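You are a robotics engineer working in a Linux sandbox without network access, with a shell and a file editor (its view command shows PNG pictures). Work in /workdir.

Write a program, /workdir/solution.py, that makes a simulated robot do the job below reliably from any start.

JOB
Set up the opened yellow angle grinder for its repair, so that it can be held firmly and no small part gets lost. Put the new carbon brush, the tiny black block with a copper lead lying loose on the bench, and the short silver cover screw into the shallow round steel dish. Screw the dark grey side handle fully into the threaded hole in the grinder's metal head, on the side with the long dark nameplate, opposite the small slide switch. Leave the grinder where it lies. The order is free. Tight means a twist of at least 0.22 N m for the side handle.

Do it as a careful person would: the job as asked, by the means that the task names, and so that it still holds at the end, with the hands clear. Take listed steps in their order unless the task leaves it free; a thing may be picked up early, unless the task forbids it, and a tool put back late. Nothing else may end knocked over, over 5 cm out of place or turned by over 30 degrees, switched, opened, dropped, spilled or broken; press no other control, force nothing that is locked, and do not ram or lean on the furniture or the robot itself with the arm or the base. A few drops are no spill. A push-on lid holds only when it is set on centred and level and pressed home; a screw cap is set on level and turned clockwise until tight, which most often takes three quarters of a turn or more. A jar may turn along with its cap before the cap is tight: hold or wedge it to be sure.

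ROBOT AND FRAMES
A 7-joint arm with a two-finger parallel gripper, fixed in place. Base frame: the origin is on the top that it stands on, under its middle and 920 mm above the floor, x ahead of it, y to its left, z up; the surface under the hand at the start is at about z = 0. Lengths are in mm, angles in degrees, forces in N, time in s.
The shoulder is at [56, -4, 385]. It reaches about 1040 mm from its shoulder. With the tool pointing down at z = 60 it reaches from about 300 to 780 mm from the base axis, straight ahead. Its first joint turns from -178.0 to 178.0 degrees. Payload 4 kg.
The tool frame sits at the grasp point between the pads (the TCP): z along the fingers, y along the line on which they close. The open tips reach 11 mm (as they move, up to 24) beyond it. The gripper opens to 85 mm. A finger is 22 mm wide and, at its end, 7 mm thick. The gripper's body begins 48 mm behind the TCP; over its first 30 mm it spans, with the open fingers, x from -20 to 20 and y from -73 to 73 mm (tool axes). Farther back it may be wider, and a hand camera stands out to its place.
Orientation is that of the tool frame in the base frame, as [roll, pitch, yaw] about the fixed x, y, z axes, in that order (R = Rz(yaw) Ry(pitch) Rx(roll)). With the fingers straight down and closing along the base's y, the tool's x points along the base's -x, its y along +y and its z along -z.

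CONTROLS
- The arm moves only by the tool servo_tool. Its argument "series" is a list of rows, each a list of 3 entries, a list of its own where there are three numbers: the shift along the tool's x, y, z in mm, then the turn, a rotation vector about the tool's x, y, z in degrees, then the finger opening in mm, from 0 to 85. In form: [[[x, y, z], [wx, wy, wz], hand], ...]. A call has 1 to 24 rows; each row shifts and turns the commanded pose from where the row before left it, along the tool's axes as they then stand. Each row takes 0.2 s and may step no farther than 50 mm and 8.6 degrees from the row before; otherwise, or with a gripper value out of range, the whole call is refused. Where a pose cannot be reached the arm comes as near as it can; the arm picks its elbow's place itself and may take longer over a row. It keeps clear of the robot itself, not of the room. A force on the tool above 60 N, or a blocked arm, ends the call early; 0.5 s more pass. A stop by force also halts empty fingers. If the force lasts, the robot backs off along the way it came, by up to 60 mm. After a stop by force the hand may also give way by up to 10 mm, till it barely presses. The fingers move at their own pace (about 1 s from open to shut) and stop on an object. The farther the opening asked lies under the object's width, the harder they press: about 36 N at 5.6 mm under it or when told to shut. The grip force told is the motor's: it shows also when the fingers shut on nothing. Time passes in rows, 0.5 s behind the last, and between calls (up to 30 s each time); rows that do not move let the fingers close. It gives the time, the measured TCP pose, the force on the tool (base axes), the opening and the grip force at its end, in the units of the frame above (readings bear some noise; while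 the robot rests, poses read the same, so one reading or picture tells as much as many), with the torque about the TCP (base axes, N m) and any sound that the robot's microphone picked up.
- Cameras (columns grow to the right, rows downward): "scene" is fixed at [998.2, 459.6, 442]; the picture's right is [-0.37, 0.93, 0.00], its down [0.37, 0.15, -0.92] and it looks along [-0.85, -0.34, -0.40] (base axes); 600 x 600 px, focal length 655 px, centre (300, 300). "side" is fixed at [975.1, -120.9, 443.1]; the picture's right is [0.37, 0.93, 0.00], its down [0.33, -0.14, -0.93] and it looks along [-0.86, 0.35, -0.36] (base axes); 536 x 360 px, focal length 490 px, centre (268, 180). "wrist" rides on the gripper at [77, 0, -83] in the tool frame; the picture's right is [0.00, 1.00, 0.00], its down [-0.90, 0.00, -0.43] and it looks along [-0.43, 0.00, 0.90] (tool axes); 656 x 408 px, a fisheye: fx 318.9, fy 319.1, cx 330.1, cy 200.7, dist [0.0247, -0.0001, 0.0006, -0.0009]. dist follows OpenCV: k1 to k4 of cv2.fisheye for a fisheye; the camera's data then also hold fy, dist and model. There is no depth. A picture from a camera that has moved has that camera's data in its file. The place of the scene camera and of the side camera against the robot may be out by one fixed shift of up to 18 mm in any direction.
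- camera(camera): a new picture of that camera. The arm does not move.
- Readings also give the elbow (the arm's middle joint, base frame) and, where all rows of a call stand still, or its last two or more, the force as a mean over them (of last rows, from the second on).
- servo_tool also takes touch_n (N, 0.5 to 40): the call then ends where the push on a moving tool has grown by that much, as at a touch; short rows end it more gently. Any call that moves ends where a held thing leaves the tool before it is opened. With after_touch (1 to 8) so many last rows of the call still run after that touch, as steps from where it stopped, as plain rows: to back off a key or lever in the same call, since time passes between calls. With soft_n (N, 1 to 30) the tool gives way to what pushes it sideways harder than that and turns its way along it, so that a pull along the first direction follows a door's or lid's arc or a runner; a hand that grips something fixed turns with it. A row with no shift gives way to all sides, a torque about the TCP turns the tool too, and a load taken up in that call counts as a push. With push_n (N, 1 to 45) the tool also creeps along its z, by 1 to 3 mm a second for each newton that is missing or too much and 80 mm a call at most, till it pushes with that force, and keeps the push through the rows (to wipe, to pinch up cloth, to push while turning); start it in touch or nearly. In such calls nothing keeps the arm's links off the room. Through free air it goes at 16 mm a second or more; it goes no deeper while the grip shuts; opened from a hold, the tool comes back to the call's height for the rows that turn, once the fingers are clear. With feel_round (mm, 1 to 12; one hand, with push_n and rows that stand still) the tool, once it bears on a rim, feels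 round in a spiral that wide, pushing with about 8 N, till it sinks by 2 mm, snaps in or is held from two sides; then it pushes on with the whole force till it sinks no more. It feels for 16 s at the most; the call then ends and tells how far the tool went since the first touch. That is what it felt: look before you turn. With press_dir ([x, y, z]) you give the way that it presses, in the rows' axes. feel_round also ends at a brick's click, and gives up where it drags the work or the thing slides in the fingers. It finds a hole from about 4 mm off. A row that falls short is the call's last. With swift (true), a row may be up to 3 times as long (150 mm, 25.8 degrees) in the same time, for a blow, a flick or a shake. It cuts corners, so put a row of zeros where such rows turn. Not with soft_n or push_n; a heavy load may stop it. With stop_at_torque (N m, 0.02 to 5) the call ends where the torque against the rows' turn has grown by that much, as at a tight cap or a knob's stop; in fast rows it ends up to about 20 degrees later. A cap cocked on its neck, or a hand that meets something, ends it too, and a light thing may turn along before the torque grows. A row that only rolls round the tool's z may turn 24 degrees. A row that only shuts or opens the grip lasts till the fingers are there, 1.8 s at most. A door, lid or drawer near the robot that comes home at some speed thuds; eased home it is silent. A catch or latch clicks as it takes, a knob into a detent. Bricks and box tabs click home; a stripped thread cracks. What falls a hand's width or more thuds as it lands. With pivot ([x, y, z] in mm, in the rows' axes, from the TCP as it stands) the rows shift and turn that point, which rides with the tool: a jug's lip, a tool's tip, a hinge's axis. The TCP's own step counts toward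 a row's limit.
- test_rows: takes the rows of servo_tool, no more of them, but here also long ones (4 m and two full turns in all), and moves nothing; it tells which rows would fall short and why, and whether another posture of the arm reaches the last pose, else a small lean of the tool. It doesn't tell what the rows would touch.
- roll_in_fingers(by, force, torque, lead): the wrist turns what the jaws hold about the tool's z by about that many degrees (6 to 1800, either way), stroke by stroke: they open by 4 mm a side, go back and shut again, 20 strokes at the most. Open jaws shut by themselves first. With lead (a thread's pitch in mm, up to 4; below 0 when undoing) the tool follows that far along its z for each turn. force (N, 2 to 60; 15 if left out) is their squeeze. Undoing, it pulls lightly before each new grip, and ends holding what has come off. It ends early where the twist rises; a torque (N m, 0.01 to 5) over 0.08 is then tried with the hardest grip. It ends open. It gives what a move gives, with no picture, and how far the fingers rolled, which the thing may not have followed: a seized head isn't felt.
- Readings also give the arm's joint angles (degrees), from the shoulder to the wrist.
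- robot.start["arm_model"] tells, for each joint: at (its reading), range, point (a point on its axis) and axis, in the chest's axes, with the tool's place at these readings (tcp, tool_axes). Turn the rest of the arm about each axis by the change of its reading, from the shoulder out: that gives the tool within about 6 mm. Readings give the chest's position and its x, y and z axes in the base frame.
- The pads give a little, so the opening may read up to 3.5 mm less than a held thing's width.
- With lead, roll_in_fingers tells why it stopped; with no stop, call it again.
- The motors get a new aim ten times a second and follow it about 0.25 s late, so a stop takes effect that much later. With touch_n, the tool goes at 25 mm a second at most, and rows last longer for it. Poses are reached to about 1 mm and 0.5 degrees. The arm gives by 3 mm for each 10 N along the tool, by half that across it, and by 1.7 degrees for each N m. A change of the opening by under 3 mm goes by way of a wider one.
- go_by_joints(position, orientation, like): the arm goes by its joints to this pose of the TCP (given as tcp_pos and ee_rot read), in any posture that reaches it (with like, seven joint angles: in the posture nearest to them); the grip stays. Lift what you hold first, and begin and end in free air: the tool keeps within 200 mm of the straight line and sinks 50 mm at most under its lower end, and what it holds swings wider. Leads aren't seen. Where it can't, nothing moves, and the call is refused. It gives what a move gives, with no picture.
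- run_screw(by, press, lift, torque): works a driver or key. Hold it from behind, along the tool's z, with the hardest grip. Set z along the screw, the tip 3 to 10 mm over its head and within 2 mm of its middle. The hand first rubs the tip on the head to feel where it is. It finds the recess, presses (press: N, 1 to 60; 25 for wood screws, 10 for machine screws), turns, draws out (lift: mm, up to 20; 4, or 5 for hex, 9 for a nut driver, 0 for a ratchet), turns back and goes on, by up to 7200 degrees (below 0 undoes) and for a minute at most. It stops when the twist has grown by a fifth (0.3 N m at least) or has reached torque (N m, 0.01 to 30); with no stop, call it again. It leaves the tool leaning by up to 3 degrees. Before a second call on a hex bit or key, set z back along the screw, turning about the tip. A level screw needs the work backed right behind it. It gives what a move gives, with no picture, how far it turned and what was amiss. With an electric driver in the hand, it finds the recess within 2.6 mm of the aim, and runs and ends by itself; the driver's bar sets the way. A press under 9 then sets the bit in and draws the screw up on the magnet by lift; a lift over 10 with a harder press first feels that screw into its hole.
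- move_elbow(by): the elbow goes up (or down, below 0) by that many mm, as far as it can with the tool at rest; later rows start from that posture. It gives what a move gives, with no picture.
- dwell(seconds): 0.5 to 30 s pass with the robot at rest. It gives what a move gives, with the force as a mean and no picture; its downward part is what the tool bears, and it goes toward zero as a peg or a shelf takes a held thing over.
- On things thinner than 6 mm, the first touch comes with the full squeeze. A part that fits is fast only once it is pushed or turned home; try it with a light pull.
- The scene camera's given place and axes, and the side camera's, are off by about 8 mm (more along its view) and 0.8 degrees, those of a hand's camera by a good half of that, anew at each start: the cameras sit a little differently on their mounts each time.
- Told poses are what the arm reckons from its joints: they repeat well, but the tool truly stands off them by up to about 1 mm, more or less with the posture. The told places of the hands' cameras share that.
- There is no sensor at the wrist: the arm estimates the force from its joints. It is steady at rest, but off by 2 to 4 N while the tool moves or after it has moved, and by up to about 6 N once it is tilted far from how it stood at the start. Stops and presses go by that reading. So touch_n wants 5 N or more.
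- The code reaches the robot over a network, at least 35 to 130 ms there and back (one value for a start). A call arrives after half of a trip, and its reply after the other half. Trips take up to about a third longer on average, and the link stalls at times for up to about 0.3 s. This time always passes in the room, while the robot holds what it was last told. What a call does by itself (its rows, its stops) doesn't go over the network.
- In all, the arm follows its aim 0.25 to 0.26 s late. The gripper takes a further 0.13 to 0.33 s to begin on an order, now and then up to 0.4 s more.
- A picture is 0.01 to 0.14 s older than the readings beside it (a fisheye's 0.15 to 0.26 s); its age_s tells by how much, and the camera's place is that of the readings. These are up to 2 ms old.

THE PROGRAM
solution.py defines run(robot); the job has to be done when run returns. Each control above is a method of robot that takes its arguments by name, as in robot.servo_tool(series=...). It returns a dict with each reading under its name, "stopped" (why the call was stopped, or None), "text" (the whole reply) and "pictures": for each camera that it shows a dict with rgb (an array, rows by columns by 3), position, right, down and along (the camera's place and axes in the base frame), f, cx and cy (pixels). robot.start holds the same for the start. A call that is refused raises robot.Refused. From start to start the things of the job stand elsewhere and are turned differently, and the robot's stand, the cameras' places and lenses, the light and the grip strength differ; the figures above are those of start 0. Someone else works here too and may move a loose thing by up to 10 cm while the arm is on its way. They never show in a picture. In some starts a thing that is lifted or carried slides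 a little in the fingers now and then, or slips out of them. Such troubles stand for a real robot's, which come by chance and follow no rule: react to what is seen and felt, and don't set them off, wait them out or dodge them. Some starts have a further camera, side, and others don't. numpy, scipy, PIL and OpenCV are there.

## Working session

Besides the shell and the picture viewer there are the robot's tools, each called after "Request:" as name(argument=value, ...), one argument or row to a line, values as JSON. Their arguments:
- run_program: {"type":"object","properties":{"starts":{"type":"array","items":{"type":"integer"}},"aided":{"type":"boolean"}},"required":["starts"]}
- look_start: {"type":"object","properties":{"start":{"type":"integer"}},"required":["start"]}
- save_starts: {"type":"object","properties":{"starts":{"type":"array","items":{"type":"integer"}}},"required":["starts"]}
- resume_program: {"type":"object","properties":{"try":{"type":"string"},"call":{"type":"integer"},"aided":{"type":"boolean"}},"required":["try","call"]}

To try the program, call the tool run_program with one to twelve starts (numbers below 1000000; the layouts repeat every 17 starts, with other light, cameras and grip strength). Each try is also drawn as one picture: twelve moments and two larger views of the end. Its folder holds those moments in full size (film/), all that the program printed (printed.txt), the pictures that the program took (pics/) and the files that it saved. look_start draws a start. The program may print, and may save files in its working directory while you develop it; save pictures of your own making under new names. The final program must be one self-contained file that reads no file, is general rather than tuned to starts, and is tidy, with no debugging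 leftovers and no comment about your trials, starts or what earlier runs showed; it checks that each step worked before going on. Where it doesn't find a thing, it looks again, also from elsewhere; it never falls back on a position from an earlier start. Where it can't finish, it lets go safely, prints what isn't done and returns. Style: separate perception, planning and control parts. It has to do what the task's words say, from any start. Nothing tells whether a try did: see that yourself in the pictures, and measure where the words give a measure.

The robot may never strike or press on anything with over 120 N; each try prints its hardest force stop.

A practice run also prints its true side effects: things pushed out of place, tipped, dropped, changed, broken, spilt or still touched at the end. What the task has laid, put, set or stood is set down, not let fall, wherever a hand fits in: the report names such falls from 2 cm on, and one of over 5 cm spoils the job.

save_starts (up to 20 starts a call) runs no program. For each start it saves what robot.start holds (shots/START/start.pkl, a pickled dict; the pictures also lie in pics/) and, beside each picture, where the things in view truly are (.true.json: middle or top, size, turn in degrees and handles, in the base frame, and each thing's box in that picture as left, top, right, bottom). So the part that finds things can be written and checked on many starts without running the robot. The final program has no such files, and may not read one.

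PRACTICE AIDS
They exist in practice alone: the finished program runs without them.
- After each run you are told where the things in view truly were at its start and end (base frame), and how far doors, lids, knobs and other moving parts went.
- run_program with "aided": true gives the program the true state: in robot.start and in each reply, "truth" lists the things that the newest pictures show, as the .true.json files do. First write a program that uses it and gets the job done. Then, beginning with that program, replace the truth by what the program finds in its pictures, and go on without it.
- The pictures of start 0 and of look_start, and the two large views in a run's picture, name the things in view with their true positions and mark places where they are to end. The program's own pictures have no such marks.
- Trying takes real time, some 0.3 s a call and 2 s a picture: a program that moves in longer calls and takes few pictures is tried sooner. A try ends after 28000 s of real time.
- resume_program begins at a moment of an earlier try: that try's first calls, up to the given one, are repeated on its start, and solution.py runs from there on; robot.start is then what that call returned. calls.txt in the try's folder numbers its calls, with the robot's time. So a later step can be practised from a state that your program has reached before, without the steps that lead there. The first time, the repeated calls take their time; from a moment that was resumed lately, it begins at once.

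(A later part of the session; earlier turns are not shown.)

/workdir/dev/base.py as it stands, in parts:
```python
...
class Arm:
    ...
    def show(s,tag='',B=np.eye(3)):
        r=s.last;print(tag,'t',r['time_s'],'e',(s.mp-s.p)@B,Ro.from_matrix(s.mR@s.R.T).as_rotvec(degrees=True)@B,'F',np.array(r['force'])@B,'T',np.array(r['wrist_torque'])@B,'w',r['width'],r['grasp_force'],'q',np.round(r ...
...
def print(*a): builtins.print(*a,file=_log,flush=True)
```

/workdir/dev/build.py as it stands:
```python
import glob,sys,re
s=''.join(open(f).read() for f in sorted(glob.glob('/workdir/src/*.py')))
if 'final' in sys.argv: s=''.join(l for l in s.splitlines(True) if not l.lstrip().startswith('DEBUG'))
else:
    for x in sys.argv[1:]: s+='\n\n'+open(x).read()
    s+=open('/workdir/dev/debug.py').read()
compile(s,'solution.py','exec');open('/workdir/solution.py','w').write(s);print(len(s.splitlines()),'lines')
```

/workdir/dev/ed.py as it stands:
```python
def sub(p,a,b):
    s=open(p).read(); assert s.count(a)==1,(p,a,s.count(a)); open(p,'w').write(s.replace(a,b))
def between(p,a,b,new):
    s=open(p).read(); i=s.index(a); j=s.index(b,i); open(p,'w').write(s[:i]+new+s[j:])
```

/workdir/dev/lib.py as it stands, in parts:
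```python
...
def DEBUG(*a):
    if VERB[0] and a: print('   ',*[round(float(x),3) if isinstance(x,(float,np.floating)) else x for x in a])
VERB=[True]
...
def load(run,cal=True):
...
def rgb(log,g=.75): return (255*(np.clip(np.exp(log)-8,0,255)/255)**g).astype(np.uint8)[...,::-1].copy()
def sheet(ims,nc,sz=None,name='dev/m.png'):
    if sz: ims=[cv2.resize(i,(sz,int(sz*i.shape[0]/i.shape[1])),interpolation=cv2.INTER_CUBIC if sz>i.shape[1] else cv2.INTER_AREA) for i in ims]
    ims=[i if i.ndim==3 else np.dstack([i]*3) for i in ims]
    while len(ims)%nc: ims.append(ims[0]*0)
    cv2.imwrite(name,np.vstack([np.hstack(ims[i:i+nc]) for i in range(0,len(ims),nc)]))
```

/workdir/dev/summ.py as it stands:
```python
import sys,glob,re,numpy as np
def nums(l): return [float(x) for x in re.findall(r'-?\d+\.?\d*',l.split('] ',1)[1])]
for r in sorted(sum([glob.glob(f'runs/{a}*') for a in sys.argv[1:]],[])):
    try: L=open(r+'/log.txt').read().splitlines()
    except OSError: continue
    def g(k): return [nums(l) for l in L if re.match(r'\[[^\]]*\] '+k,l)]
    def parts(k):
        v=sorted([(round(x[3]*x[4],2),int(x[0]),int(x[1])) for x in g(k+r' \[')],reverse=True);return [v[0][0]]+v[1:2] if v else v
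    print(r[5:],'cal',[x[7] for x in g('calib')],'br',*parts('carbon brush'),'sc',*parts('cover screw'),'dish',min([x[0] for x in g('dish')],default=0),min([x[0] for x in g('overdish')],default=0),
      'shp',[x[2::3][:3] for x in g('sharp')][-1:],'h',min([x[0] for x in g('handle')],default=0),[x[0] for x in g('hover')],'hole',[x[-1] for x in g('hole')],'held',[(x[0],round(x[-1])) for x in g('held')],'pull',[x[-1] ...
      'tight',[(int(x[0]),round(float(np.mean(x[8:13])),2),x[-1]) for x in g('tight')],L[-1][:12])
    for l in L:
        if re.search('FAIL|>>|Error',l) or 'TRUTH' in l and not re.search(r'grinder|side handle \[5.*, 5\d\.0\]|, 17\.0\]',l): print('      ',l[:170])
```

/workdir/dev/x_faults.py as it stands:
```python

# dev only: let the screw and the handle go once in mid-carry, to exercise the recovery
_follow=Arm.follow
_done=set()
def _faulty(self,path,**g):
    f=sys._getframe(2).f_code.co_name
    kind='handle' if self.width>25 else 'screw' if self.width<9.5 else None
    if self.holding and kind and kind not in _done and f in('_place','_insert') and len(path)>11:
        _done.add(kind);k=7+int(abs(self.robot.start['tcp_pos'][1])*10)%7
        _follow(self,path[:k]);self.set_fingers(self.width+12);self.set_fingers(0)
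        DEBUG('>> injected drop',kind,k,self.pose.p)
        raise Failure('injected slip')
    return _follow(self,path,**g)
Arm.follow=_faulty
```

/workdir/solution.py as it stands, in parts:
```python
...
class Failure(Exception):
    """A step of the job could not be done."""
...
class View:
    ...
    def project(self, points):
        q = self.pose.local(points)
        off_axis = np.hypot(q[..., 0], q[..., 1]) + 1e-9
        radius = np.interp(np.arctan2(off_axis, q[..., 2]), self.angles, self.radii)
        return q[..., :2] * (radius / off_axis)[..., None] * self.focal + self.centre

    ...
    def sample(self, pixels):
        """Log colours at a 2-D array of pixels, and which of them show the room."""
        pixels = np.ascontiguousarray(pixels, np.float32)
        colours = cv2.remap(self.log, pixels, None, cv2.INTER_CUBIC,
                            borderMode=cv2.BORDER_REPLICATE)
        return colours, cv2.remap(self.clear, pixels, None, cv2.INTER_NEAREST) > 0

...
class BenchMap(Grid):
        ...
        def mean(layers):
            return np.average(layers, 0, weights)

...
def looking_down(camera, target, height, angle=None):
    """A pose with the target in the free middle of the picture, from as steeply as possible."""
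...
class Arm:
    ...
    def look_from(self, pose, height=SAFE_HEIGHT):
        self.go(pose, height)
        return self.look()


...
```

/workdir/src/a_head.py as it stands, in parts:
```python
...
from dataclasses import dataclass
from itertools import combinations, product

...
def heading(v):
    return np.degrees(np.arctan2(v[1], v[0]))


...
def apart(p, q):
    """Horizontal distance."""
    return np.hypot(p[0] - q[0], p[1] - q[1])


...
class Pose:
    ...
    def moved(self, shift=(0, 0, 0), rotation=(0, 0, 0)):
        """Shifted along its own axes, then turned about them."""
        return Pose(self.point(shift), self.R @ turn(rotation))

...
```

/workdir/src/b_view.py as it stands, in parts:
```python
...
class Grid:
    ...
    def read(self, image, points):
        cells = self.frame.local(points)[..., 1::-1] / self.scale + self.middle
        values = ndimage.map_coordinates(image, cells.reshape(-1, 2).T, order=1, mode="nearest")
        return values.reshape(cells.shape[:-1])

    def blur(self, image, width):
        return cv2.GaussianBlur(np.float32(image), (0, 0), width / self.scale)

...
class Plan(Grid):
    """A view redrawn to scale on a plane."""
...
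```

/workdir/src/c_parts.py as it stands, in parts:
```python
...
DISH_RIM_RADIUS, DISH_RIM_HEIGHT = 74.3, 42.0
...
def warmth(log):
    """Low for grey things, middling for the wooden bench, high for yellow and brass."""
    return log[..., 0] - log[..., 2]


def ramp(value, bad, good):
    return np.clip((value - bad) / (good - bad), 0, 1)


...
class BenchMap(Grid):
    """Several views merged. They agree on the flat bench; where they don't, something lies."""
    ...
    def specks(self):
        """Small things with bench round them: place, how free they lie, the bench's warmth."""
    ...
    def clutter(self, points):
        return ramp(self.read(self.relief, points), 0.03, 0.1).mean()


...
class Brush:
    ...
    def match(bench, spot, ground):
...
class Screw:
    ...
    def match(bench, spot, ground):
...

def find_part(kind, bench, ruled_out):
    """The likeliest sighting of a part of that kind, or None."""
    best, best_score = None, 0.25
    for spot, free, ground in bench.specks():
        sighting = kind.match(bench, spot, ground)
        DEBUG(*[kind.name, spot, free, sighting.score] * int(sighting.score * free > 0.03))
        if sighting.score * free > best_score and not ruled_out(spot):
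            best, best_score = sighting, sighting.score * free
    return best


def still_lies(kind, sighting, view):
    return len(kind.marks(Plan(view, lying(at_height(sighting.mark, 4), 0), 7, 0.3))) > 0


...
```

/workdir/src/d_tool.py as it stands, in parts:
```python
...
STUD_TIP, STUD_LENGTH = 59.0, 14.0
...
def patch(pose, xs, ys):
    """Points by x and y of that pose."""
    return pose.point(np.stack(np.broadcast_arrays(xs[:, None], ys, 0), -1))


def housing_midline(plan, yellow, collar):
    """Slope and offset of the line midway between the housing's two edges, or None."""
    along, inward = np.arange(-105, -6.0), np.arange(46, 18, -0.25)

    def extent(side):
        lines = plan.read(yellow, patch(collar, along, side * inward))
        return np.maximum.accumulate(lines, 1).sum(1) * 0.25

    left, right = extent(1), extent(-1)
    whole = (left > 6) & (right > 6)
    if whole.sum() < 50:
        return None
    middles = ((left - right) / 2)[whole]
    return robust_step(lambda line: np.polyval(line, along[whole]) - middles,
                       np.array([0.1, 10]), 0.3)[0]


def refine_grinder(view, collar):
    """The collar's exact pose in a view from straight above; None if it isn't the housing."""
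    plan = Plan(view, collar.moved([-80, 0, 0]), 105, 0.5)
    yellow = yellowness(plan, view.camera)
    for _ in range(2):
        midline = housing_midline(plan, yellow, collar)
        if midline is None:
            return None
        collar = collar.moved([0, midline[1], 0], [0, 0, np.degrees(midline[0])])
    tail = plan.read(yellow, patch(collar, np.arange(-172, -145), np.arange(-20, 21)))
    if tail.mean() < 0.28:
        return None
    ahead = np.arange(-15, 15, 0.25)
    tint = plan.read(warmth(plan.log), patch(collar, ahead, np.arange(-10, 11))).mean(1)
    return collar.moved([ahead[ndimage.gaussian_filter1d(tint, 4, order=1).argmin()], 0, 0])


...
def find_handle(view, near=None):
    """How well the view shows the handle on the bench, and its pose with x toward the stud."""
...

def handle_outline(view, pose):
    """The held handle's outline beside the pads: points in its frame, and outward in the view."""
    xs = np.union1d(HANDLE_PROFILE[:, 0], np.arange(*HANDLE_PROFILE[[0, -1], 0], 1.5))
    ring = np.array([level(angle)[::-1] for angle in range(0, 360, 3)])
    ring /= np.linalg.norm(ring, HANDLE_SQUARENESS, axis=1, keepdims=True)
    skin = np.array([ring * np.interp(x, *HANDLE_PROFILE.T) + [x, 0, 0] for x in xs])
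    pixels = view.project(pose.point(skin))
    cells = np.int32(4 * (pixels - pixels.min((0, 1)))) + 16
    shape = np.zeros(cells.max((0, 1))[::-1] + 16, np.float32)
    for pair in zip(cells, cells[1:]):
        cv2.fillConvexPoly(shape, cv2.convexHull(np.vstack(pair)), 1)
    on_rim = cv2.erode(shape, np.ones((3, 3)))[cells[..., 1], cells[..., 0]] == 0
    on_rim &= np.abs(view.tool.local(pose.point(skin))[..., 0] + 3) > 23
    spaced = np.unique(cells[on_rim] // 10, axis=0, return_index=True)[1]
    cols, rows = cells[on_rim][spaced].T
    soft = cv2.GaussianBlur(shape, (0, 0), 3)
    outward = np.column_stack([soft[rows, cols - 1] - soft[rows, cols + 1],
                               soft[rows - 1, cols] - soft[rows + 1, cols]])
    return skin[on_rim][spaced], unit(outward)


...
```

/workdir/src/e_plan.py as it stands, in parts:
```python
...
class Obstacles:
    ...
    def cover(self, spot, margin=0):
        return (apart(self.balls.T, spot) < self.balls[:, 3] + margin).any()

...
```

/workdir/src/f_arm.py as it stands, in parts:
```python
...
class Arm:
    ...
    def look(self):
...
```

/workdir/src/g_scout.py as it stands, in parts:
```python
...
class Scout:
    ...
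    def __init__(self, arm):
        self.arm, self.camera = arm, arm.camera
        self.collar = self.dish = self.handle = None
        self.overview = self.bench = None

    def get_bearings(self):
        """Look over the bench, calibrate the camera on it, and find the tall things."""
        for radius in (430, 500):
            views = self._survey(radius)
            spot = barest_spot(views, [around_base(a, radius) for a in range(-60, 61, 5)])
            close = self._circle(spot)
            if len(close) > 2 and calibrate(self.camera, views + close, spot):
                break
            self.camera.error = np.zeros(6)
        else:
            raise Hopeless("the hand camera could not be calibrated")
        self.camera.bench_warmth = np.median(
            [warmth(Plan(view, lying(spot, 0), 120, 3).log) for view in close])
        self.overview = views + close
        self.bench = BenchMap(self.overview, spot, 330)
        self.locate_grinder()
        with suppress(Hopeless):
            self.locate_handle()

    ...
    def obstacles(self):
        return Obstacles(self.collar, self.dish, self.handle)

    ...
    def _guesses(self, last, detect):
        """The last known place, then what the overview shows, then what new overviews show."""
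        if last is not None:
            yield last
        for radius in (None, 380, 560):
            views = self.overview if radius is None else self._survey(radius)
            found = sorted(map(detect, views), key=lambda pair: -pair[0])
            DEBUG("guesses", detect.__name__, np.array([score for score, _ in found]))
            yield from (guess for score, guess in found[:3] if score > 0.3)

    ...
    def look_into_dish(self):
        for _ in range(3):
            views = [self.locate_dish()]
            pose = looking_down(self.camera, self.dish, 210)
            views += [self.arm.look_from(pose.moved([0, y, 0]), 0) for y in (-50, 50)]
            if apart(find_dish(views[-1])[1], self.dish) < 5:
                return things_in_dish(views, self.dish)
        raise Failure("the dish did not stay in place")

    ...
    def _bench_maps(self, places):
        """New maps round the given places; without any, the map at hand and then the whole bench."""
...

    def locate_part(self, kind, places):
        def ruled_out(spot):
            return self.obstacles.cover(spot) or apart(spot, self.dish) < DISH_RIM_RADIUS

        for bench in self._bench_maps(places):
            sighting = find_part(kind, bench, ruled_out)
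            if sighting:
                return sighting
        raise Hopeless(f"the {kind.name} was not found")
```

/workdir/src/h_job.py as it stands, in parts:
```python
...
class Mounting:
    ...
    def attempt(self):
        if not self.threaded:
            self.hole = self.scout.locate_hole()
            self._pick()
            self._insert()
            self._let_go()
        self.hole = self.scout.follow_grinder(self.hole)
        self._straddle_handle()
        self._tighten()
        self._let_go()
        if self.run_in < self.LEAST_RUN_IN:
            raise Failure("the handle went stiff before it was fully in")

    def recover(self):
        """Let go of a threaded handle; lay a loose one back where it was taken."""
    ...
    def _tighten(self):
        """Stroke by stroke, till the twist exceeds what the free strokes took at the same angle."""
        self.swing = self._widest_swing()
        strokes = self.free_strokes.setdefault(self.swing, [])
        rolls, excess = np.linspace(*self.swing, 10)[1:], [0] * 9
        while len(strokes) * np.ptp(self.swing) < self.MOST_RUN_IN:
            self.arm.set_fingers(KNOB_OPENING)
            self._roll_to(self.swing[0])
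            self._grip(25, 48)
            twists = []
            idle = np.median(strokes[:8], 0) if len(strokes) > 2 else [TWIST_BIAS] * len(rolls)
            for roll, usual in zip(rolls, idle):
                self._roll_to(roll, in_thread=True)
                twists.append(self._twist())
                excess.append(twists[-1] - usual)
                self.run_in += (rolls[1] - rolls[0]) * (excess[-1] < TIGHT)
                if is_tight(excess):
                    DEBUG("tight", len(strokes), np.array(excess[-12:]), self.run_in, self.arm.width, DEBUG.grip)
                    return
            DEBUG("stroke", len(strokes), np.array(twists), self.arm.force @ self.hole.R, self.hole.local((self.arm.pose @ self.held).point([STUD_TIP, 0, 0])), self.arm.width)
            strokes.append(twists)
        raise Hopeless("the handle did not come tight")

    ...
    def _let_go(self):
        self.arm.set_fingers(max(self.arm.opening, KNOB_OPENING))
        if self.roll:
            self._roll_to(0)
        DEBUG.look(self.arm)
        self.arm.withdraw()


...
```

```bash
cd /workdir && python3 dev/summ.py 019 | grep -v "injected slip" | cut -c1-260; grep -h "pinch\|guesses find_handle\|\] handle" runs/019_start*/log.txt | cut -c1-110
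```

```text
019_start10 cal [0.12] br 0.93 (0.07, 419, 72) sc 1.0 (1.0, 474, 332) dish 0.57 0.54 shp [[7.22, 6.2, 1.23]] h 0.29 [0.75, 0.6] hole [0.71, 0.73] held [(0.9, 5)] pull [-0.0] tight [(11, 0.29, 34.4)] [380 639s #7
       [67 149s #22] TRUTH cover screw [483.0, 332.0, 3.0] 93.0 82
       [68 150s #22] >> injected drop screw 9 [448.1 327.8  86.2]
       [126 269s #40] TRUTH side handle [433.0, 215.0, 24.0] -95.0 90
       [126 269s #40] >> servo_tool ['heard: thud'] [399.4, 129.7, 145.2] 44.5
       [127 270s #40] >> injected drop handle 9 [399.4 129.7 145.1]
       [131 276s #41] TRUTH side handle [442.0, 323.0, 22.0] 97.0 90
019_start2 cal [0.14] br 1.0 (0.08, 382, 33) sc 1.0 (0.69, 448, 328) dish 0.61 0.58 shp [[6.42, 5.77, 1.11]] h 0.29 [0.75, 0.61] hole [0.69, 0.69] held [(0.87, 0)] pull [-0.0] tight [(11, 0.37, 34.7)] [380 648s #7
       [67 151s #22] TRUTH cover screw [447.0, 326.0, 5.0] 80.0 95
       [68 152s #22] >> injected drop screw 10 [400.3 315.4  86.9]
       [126 272s #40] TRUTH side handle [413.0, 146.0, 24.0] 75.0 90
       [126 272s #40] >> servo_tool ['heard: thud'] [374.0, 91.5, 144.3] 43.2
       [127 274s #40] >> injected drop handle 10 [374.   91.5 144.2]
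       [131 280s #41] TRUTH side handle [453.0, 297.0, 21.0] -105.0 90
019_start6 cal [0.16] br 1.0 (0.11, 381, 33) sc 1.0 (0.29, 366, 320) dish 0.63 0.51 shp [[8.38, 7.85, 1.27]] h 0.75 [0.74, 0.75] hole [0.67, 0.71] held [(0.99, 0), (0.99, 0)] pull [-0.0] tight [(11, 0.36, 21.6)] [389 633s #6
       [67 146s #22] TRUTH cover screw [373.0, 318.0, 6.0] 106.0 82
       [68 148s #22] >> injected drop screw 12 [351.8 311.4  86.4]
       [141 293s #44] TRUTH side handle [431.0, 91.0, 24.0] 89.0 90
       [141 293s #44] >> servo_tool ['heard: thud'] [395.1, 85.6, 144.8] 43.7
       [142 294s #44] TRUTH side handle [429.0, 86.0, 21.0] 90.0 90
       [142 294s #44] >> injected drop handle 12 [395.1  85.7 144.8]
[22 59s #9] guesses find_handle [0.62 0.61 0.56 0.47 0.44 0.42 0.41 0.35 0.29]
[24 68s #10] handle 0.8 [375.52 132.33  21.  ] -44.5
[30 79s #13] pinch [580.26 344.01   0.  ] 131.25 -48.75
[58 128s #21] pinch [550.82 270.06   0.  ] 160.0 -20.0
[87 185s #30] pinch [477.47 331.84   0.  ] -10.0 -10.0
[119 251s #39] handle 0.79 [375.46 131.94  21.  ] -44.5
[141 297s #45] handle 0.34 [460.71  63.21  21.  ] -138.5
[143 300s #46] handle 0.53 [442.78 321.34  21.  ] 10.0
[143 300s #46] guesses find_handle [0.62 0.61 0.56 0.47 0.44 0.42 0.41 0.35 0.29]
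[145 308s #47] handle 0.31 [524.74  -7.74  21.  ] 40.0
[147 311s #48] handle 0.29 [477.01  56.24  21.  ] 5.5
[149 314s #49] handle 0.34 [460.79  63.16  21.  ] -138.5
[151 317s #50] handle 0.53 [442.82 321.18  21.  ] 10.0
[153 320s #51] handle 0.34 [460.44  64.26  21.  ] -138.5
[155 323s #52] handle 0.53 [442.97 321.16  21.  ] 10.0
[165 338s #56] guesses find_handle [0.61 0.51 0.43 0.43]
[168 347s #57] handle 0.55 [443.53 322.07  21.  ] 7.0
[22 60s #9] guesses find_handle [0.63 0.61 0.54 0.45 0.42 0.38 0.32 0.3  0.21]
[24 69s #10] handle 0.79 [339.27  97.18  21.  ] -44.5
[30 80s #13] pinch [544.62 308.29   0.  ] 129.85 -50.15
[58 129s #21] pinch [515.34 234.84   0.  ] 150.0 -30.0
[87 187s #30] pinch [446.02 327.61   0.  ] -160.0 20.0
[119 254s #39] handle 0.78 [339.68  96.81  21.  ] -44.5
[141 302s #45] handle 0.29 [115.23  -0.28  21.  ] -96.0
[143 305s #46] handle 0.45 [ 202.13 -153.16   21.  ] -68.5
[143 305s #46] guesses find_handle [0.63 0.61 0.54 0.45 0.42 0.38 0.32 0.3  0.21]
[145 314s #47] handle 0.29 [114.65  -2.45  21.  ] -97.5
[147 317s #48] handle 0.45 [ 202.28 -154.08   21.  ] -68.5
[149 320s #49] handle 0.3 [114.72  -3.75  21.  ] -97.5
[151 324s #50] handle 0.46 [ 202.49 -153.46   21.  ] -68.5
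[153 327s #51] handle 0.29 [115.32  -2.25  21.  ] -97.5
[155 330s #52] handle 0.45 [ 202.25 -153.79   21.  ] -68.5
[165 346s #56] guesses find_handle [0.52 0.49 0.45 0.36]
[167 352s #57] handle 0.58 [454.63 295.59  21.  ] -14.0
[22 57s #9] guesses find_handle [0.64 0.63 0.56 0.47 0.39 0.38 0.36 0.29 0.21]
[24 66s #10] handle 0.79 [339.93  96.75  21.  ] -44.5
[30 78s #13] pinch [544.4  308.84   0.  ] 128.68 -51.32
[58 126s #21] pinch [515.34 234.84   0.  ] 150.0 -30.0
[102 208s #34] pinch [367.64 317.82   0.  ] -60.0 120.0
[134 274s #43] handle 0.78 [339.56  97.17  21.  ] -44.5
[156 322s #49] handle 0.75 [426.33  84.96  21.  ] 0.0
[158 325s #50] handle 0.78 [428.34  85.24  21.  ] 0.0
```

```bash
cd /workdir && cat > dev/t_hf.py <<'EOF'
exec(open('dev/lib.py').read())
ims=[]
for run,i in (('019_start2',39),('019_start2',46),('019_start2',57),('019_start10',57),('019_start10',45)):
    S,cam=load('runs/'+run);v=S[i]['v']
    sc,h=find_handle(v,find_handle(v)[1]);plan=Plan(v,h,90,.75)
    tint = plan.blur(warmth(plan.log), 1) - cam.bench_warmth
    shade = plan.grey - np.median(plan.grey)
    grey = ramp(tint, -0.06, -0.17) * ramp(tint, -0.5, -0.38) * ramp(shade, 0.75, 0.5)
    c=plan.middle;print(run,i,round(sc,2),'tint',np.median(tint[c-12:c+12,c-60:c+50]).round(2),'shade',np.median(shade[c-12:c+12,c-60:c+50]).round(2),'ground',np.median(tint).round(2))
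    ims.append((rgb(plan.log),np.uint8(255*grey)))
sheet([a for a,b in ims]+[b for a,b in ims],5,280)
EOF
rm -f dev/m.png; python3 dev/t_hf.py
```

```text
019_start2 39 0.78 tint -0.25 shade 0.03 ground 0.0
019_start2 46 0.45 tint -0.19 shade -0.34 ground 0.02
019_start2 57 0.58 tint -0.25 shade -0.11 ground -0.03
019_start10 57 0.55 tint -0.25 shade -0.07 ground -0.02
019_start10 45 0.34 tint -0.19 shade 0.05 ground -0.0
```

View /workdir/dev/m.png

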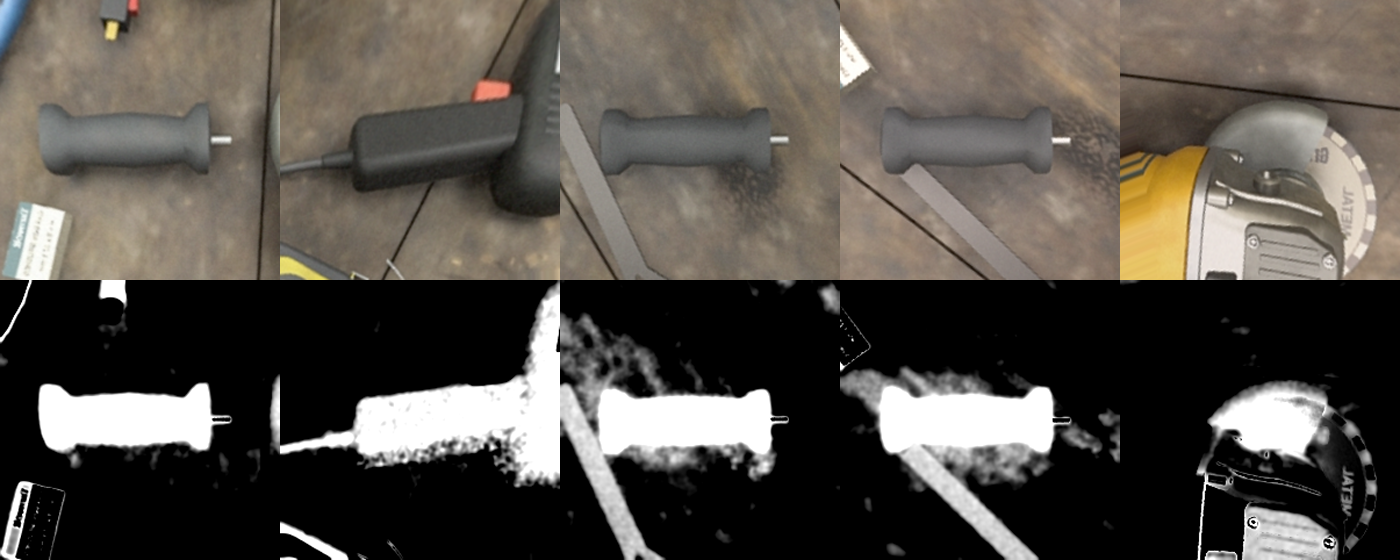

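```bash
cd /workdir && python3 - <<'EOF'
exec(open('dev/ed.py').read())
sub('src/d_tool.py','def handle_outline(','''def stud_contrast(view, handle):
    """How much brighter than what lies beside it the stud of a handle in that pose is."""
    lines = patch(handle, STUD_TIP - np.arange(3, 11.0), np.arange(-12, 12.1, 0.5))
    across = view.sample(view.project(lines))[0].mean((0, 2))
    return across[14:-14].max() - max(np.median(across[:10]), np.median(across[-10:]))


def handle_outline(''')
between('src/g_scout.py','''            for _ in range(2):
                view = self.arm.look_from(looking_down(self.camera, guess.p, 260))''','''            return None

        self.handle''','''            for _ in range(3):
                view = self.arm.look_from(looking_down(self.camera, guess.p, 260))
                before, (score, guess) = guess, find_handle(view, find_handle(view)[1])
                DEBUG("handle", score, guess.p, heading(guess.axis), stud_contrast(view, guess))
                if apart(before.p, guess.p) < 40:
                    return guess if score > 0.4 and stud_contrast(view, guess) > 0.35 else None
''')
between('src/g_scout.py','        """The last known place, then what','            found = sorted','''        """The last known place or else what the overview shows, then what new overviews show."""
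        if last is not None:
            yield last
        at_hand = [self.overview] if last is None else []
        for views in chain(at_hand, map(self._survey, (380, 560, 470))):
''')
sub('src/a_head.py','from itertools import combinations, product','from itertools import chain, combinations, product')
EOF
cat > dev/t_hf.py <<'EOF'
exec(open('dev/lib.py').read())
G=[];B=[]
for run in sorted(glob.glob('runs/01[4-9]*')):
    S,cam=load(run);c=[s for s in S if s['tag'] in('locate_handle','confirm')]
    idx=[int(l.split('#')[1].split(']')[0]) for l in open(run+'/log.txt') if '] handle' in l]
    for i in idx if '019' in run else idx[-1:]:
        v=S[i]['v'];sc,h=find_handle(v,find_handle(v)[1])
        (G if sc>.5 else B).append((sc,stud_contrast(v,h)))
print(np.sort(np.array(G)[:,1]));print(np.array(B).T)
EOF
python3 dev/t_hf.py; python3 dev/build.py final; awk 'length>100{print FNR": "$0}' solution.py
```

```text
[0.94 0.95 0.96 0.99 0.99 1.   1.   1.   1.01 1.02 1.03 1.03 1.04 1.04 1.05 1.05 1.05 1.05 1.06 1.06 1.07 1.07 1.08 1.08 1.08 1.08 1.09 1.09 1.09 1.09 1.1  1.1  1.11 1.12 1.13 1.13 1.13 1.14 1.14
 1.16 1.18 1.23 1.28 1.49]
[[ 0.34  0.31  0.28  0.34  0.34  0.29  0.45  0.29  0.45  0.3   0.46  0.29  0.45]
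 [ 0.02 -0.02  0.25  0.02  0.05 -0.01  0.29  0.01  0.3  -0.02  0.29  0.01  0.29]]
1506 lines
222:         return cv2.getStructuringElement(cv2.MORPH_ELLIPSE, (2 * round(radius / self.scale) + 1,) * 2)
1153:         """New maps round the given places; without any, the map at hand and then the whole bench."""
1421:         came_out = -advance_seen(before, self.arm.look(), self.hole.moved(rotation=[self.roll, 0, 0]))
```

```bash
cd /workdir && python3 - <<'EOF'
exec(open('dev/ed.py').read())
sub('src/g_scout.py','stud_contrast(view, guess) > 0.35','stud_contrast(view, guess) > 0.55')
sub('src/b_view.py','''        return cv2.getStructuringElement(cv2.MORPH_ELLIPSE, (2 * round(radius / self.scale) + 1,) * 2)
''','''        size = 2 * round(radius / self.scale) + 1
        return cv2.getStructuringElement(cv2.MORPH_ELLIPSE, (size, size))
''')
sub('src/g_scout.py','without any, the map at hand and then the whole bench.','without any, the map at hand, then the whole bench.')
sub('src/h_job.py','''        came_out = -advance_seen(before, self.arm.look(), self.hole.moved(rotation=[self.roll, 0, 0]))
''','''        facing_camera = self.hole.moved(rotation=[self.roll, 0, 0])
        came_out = -advance_seen(before, self.arm.look(), facing_camera)
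''')
EOF
cat > dev/x_nothread.py <<'EOF'

_adv=advance_seen
_n=[]
def advance_seen(*a):
    _n.append(1)
    return -5 if len(_n)==1 else _adv(*a)
EOF
python3 dev/build.py dev/x_faults.py dev/x_nothread.py
```

```text
1597 lines
```

Request:
run_program(
  starts=[2,9],
  aided=true,
)

```text
start 2: the program ran to its end; ended at 650 s after 397 calls; force stops 0; side effects: none; picture: runs/020_start2/film.png
truly, at the start (base frame, mm): new carbon brush middle [544.0, 309.0, 3.0], turned 45.0 degrees; steel parts dish middle [175.0, 352.0, 21.0], turned -3.0 degrees; cover screw middle [513.0, 237.0, 3.0], turned 45.0 degrees; side handle thread middle [475.0, -21.0, 58.0], turned 45.0 degrees; pin spanner middle [406.0, 361.0, 5.0], turned 51.0 degrees; brush box flap middle [336.0, 194.0, 16.0], turned to -0.0 degrees (shut 0.0, open 130.0); carbon brush box middle [336.0, 194.0, 8.0], turned 59.0 degrees; grinder switch middle [505.0, 102.0, 43.0], slid to -0.0 (shut 0.0, open 12.0); grinder plug middle [579.0, 423.0, 14.0], turned 65.0 degrees; upper brush spring middle [571.0, 123.0, 53.0], turned to 0.0 degrees (shut 0.0, open 80.0); side handle middle [340.0, 98.0, 21.0], turned 45.0 degrees; worn carbon brush middle [577.0, 126.0, 45.0], turned 45.0 degrees; spindle lock button middle [476.0, 9.0, 82.0], slid to -0.0 (shut 0.0, open 4.0); angle grinder middle [521.0, 70.0, 39.0], turned 135.0 degrees; diagonal pliers middle [658.0, 338.0, 9.0], turned 36.0 degrees; diagonal pliers handle middle [685.0, 324.0, 9.0], turned to 0.0 degrees (shut 0.0, open 32.0)
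truly, at the end (base frame, mm): new carbon brush middle [159.0, 367.0, 17.0], turned 159.0 degrees; steel parts dish middle [175.0, 352.0, 21.0], turned -3.0 degrees; side handle thread middle [477.0, -23.0, 58.0], turned 47.0 degrees; brush box flap middle [336.0, 194.0, 16.0], turned to -0.0 degrees (shut 0.0, open 130.0); carbon brush box middle [336.0, 194.0, 8.0], turned 59.0 degrees; flat screwdriver middle [230.0, 148.0, 10.0], turned -115.0 degrees; pin spanner middle [406.0, 361.0, 5.0], turned 51.0 degrees; spare switch middle [258.0, 39.0, 7.0], turned 55.0 degrees; spare switch rocker middle [267.0, 32.0, 7.0], turned to -10.0 degrees (shut -10.0, open 10.0); grinder switch middle [504.0, 101.0, 44.0], slid to -0.0 (shut 0.0, open 12.0); tape measure middle [271.0, -33.0, 17.0], turned 48.0 degrees; spindle lock button middle [478.0, 7.0, 82.0], slid to -0.0 (shut 0.0, open 4.0); angle grinder middle [520.0, 69.0, 39.0], turned 137.0 degrees; tape lock slider middle [294.0, -60.0, 18.0], slid to 0.0 (shut 0.0, open 6.0); disc guard middle [454.0, 14.0, 20.0], turned to -0.0 degrees (shut -40.0, open 40.0)
truly, parts that move: brush box flap turns from 0 (shut) to 130 (open) degrees: -0 at the start, -0 to -0 on the way, -0 at the end; grinder switch slides from 0 (shut) to 12 (open) mm: -0 at the start, -0 to -0 on the way, -0 at the end; upper brush spring turns from 0 (shut) to 80 (open) degrees: 0 at the start, 0 to 0 on the way, 0 at the end; spindle lock button slides from 0 (shut) to 4 (open) mm: -0 at the start, -0 to -0 on the way, -0 at the end; diagonal pliers handle turns from 0 (shut) to 32 (open) degrees: 0 at the start, 0 to 0 on the way, 0 at the end; disc guard turns from -40 (shut) to 40 (open) degrees: -0 at the start, -0 to -0 on the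 way, -0 at the end; guard clamp lever turns from 0 (shut) to 70 (open) degrees: -0 at the start, -0 to -0 on the way, -0 at the end; spare switch rocker turns from -10 (shut) to 10 (open) degrees: -10 at the start, -10 to -10 on the way, -10 at the end
Done: putting the carbon brush into the dish.
Done: putting the cover screw into the dish.
Done: screwing in the side handle.

start 9: the program ran to its end; ended at 693 s after 439 calls; force stops 0; side effects: none; picture: runs/020_start9/film.png
truly, at the start (base frame, mm): new carbon brush middle [544.0, 309.0, 3.0], turned 45.0 degrees; steel parts dish middle [195.0, 373.0, 21.0], turned -73.0 degrees; cover screw middle [513.0, 237.0, 3.0], turned 45.0 degrees; upper brush spring middle [571.0, 123.0, 53.0], turned to 0.0 degrees (shut 0.0, open 80.0); worn carbon brush middle [577.0, 126.0, 45.0], turned 45.0 degrees; grinder switch middle [505.0, 102.0, 43.0], slid to -0.0 (shut 0.0, open 12.0); angle grinder middle [521.0, 70.0, 39.0], turned 135.0 degrees; spindle lock button middle [476.0, 9.0, 82.0], slid to -0.0 (shut 0.0, open 4.0); pin spanner middle [406.0, 361.0, 5.0], turned 51.0 degrees; brush box flap middle [336.0, 194.0, 16.0], turned to -0.0 degrees (shut 0.0, open 130.0); grinder plug middle [579.0, 423.0, 14.0], turned 65.0 degrees; diagonal pliers middle [658.0, 338.0, 9.0], turned 35.0 degrees; carbon brush box middle [336.0, 194.0, 8.0], turned 59.0 degrees; diagonal pliers handle middle [685.0, 323.0, 9.0], turned to 0.0 degrees (shut 0.0, open 32.0); cross-head screwdriver middle [703.0, 234.0, 8.0], turned 69.0 degrees; side handle middle [340.0, 98.0, 21.0], turned 45.0 degrees
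truly, at the end (base frame, mm): new carbon brush middle [258.0, 468.0, 17.0], turned 154.0 degrees; steel parts dish middle [270.0, 438.0, 21.0], turned -75.0 degrees; cover screw middle [295.0, 444.0, 17.0], turned 157.0 degrees; pin spanner middle [406.0, 361.0, 5.0], turned 51.0 degrees; brush box flap middle [333.0, 196.0, 16.0], turned to -0.0 degrees (shut 0.0, open 130.0); carbon brush box middle [333.0, 196.0, 8.0], turned 61.0 degrees; grinder plug middle [579.0, 423.0, 14.0], turned 65.0 degrees; flat screwdriver middle [230.0, 147.0, 10.0], turned -115.0 degrees; grinder switch middle [505.0, 101.0, 44.0], slid to -0.0 (shut 0.0, open 12.0); spare switch middle [258.0, 39.0, 7.0], turned 55.0 degrees; spare switch rocker middle [267.0, 32.0, 7.0], turned to -10.0 degrees (shut -10.0, open 10.0); upper brush spring middle [571.0, 123.0, 53.0], turned to 0.0 degrees (shut 0.0, open 80.0); worn carbon brush middle [576.0, 126.0, 45.0], turned 46.0 degrees; angle grinder middle [521.0, 69.0, 39.0], turned 136.0 degrees; diagonal pliers middle [658.0, 338.0, 9.0], turned 35.0 degrees; spindle lock button middle [478.0, 7.0, 82.0], slid to -0.0 (shut 0.0, open 4.0)
truly, parts that move: upper brush spring turns from 0 (shut) to 80 (open) degrees: 0 at the start, 0 to 0 on the way, 0 at the end; grinder switch slides from 0 (shut) to 12 (open) mm: -0 at the start, -0 to -0 on the way, -0 at the end; spindle lock button slides from 0 (shut) to 4 (open) mm: -0 at the start, -0 to -0 on the way, -0 at the end; brush box flap turns from 0 (shut) to 130 (open) degrees: -0 at the start, -0 to -0 on the way, -0 at the end; diagonal pliers handle turns from 0 (shut) to 32 (open) degrees: 0 at the start, 0 to 0 on the way, 0 at the end; disc guard turns from -40 (shut)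 to 40 (open) degrees: -0 at the start, -0 to -0 on the way, -0 at the end; guard clamp lever turns from 0 (shut) to 70 (open) degrees: -0 at the start, -0 to -0 on the way, -0 at the end; spare switch rocker turns from -10 (shut) to 10 (open) degrees: -10 at the start, -10 to -10 on the way, -10 at the end
Done: putting the carbon brush into the dish.
Done: putting the cover screw into the dish.
Done: screwing in the side handle.
```

```bash
cd /workdir && python3 dev/summ.py 020 | grep -v "injected\|thud" | cut -c1-280; grep -h "sharp\|\] dish\|overdish\|\] set" runs/020_start9/log.txt | cut -c1-110 | head -14
```

```text
020_start2 cal [0.15] br 1.0 (0.05, 382, 33) sc 1.0 (0.99, 418, 325) dish 0.63 0.53 shp [[6.93, 5.95, 1.03]] h 0.78 [0.75, 0.76] hole [0.67, 0.7] held [(0.91, 0), (0.91, 1)] pull [5.0, -0.0] tight [(11, 0.36, 35.4)] [397 650s #6
       [67 150s #22] TRUTH cover screw [427.0, 325.0, 3.0] 100.0 82
       [126 271s #40] TRUTH side handle [381.0, 92.0, 23.0] 77.0 90
       [128 274s #40] TRUTH side handle [380.0, 87.0, 21.0] -103.0 90
020_start9 cal [0.13] br 1.0 sc 1.0 (1.0, 468, 384) dish 0.67 0.55 shp [[4.25, 4.1, 0.94]] h 0.78 [0.74, 0.76] hole [0.61, 0.63] held [(0.95, 0), (0.9, 3), (0.88, 3), (0.93, 10)] pull [5.0, -0.0] tight [(11, 0.22, 36.1)] [439 693s #7
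       [27 76s #11] TRUTH steel parts dish [270.0, 438.0, 21.0] -75.0 0
       [72 155s #25] TRUTH cover screw [476.0, 380.0, 3.0] 97.0 82
       [132 278s #43] TRUTH side handle [410.0, 144.0, 24.0] 90.0 90
       [134 281s #43] TRUTH side handle [410.0, 90.0, 21.0] 90.0 90
[26 74s #11] dish 0.69 [194.42 374.12   0.  ]
[32 81s #14] dish 0.74 [270.57 439.92   0.  ]
[36 86s #16] sharp [-47.6  -23.2    0.92] [-52.8   -4.     0.86] [52.4  -7.6   0.81] [ 19.6 -49.2   0.8]
[45 109s #18] overdish 0.55 [269.93 438.6    0.  ] 8.0
[47 114s #18] set [256.9 458.7  40. ]
[53 122s #19] dish 0.67 [270.16 439.65   0.  ]
[57 126s #21] sharp [-11.2   34.8    4.68] [-49.2  -19.6    0.98] [  2.   -52.8    0.86] [ 22.4  -48.     0.75
[59 129s #22] dish 0.7 [269.21 438.82   0.  ]
[63 133s #24] sharp [-9.6  21.2   4.68] [-51.2  -13.6    0.92] [  3.2  -52.8    0.89] [-47.6   10.8    0.86]
[78 164s #26] dish 0.7 [269.26 438.66   0.  ]
[82 169s #28] sharp [-10.8   36.4    4.53] [-50.8   4.8   0.9] [-50.   -17.2    0.89] [  4.4  -52.8    0.89]
[102 214s #35] overdish 0.58 [269.8  438.97   0.  ] 6.8
[104 220s #35] set [293.4 440.   39.6]
[110 227s #36] dish 0.69 [269.29 439.43   0.  ]
```

```bash
cd /workdir && python3 - <<'EOF'
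exec(open('dev/ed.py').read())
between('src/g_scout.py','    def locate_part(','            if sighting:','''    def locate_part(self, kind, places):
        """Find a small part. The places, if any, begin with the one where it was last seen."""
        def odds(spot):
            if self.obstacles.cover(spot) or apart(spot, self.dish) < DISH_RIM_RADIUS:
                return 0
            elsewhere = places and apart(spot, places[0]) > 25
            return 0.35 if elsewhere and self.first_bench.clutter(spot) > 0.5 else 1

        for bench in self._bench_maps(places):
            sighting = find_part(kind, bench, odds)
''')
sub('src/g_scout.py','self.overview = self.bench = None','self.overview = self.bench = self.first_bench = None')
sub('src/g_scout.py','self.collar = self.dish = self.handle = None','self.collar = self.switch_side = self.dish = self.handle = None')
sub('src/g_scout.py','self.bench = BenchMap(self.overview, spot, 330)','self.bench = self.first_bench = BenchMap(self.overview, spot, 330)')
between('src/c_parts.py','def find_part(','def still_lies','''def find_part(kind, bench, odds):
    """The likeliest sighting of a part of that kind, or None; odds weighs each place."""
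    best, best_score = None, 0.25
    for spot, free, ground in bench.specks():
        sighting = kind.match(bench, spot, ground)
        DEBUG(*[kind.name, spot, free, sighting.score, odds(spot)] * int(sighting.score * free > 0.03))
        score = sighting.score * free * odds(spot)
        if score > best_score:
            best, best_score = sighting, score
    return best


''')
EOF
cat > dev/t_odds.py <<'EOF'
exec(open('dev/lib.py').read())
VERB[0]=False
for run,spots in (('019_start2',[(448,328),(183,237)]),('019_start6',[(366,320),(183,237)]),('020_start9',[(468,384),(183,237),(384,-29)])):
    S,cam=load('runs/'+run);b=BenchMap([s['v'] for s in S[:9]],np.array([432,215,0.]),330)
    print(run,[round(float(b.clutter(np.array([*p,0.]))),2) for p in spots])
EOF
python3 dev/t_odds.py; python3 dev/build.py
```

```text
019_start2 [0.0, 0.0]
019_start6 [0.0, 0.11]
020_start9 [0.0, 0.0, 0.56]
1578 lines
```

```bash
cd /workdir && python3 - <<'EOF'
exec(open('dev/ed.py').read())
sub('src/h_job.py','''        self._tighten()
        self._let_go()
''','''        twist = self._tighten()
        self._let_go()
''')
sub('src/h_job.py','''            raise Failure("the handle went stiff before it was fully in")
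''','''            raise Failure("the handle went stiff before it was fully in")
        print(f"The handle ran in {self.run_in / 360:.1f} turns and took {twist:.2f} N m.")
''')
sub('src/h_job.py','''DEBUG.grip)
                    return
''','''DEBUG.grip)
                    return np.mean(excess[-2:])
''')
sub('src/h_job.py','''        """Stroke by stroke, till the twist exceeds what the free strokes took at the same angle."""''',
'''        """Turn stroke by stroke till it is tight. Returns the twist beyond that of free strokes."""''')
EOF
python3 dev/build.py final; awk 'length>100{print FNR": "$0}' solution.py; grep -n "#" solution.py; md5sum solution.py
```

```text
1514 lines
16:# ------------------------------------------------------------------ geometry
114:# ------------------------------------------------------- perception: cameras
313:# ------------------------------------------- perception: small parts and dish
492:# --------------------------------------------- perception: grinder and handle
714:# ------------------------------------------------------------------ planning
887:# ------------------------------------------------------------ control: the arm
1015:# ------------------------------------------------ control: looking for things
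1182:# ------------------------------------------------------------ control: the job
1185:TWIST_BIAS = 0.25  # what the arm may read without any load, in N m
2be68742279276fee40a89f54dd227d3  solution.py
```

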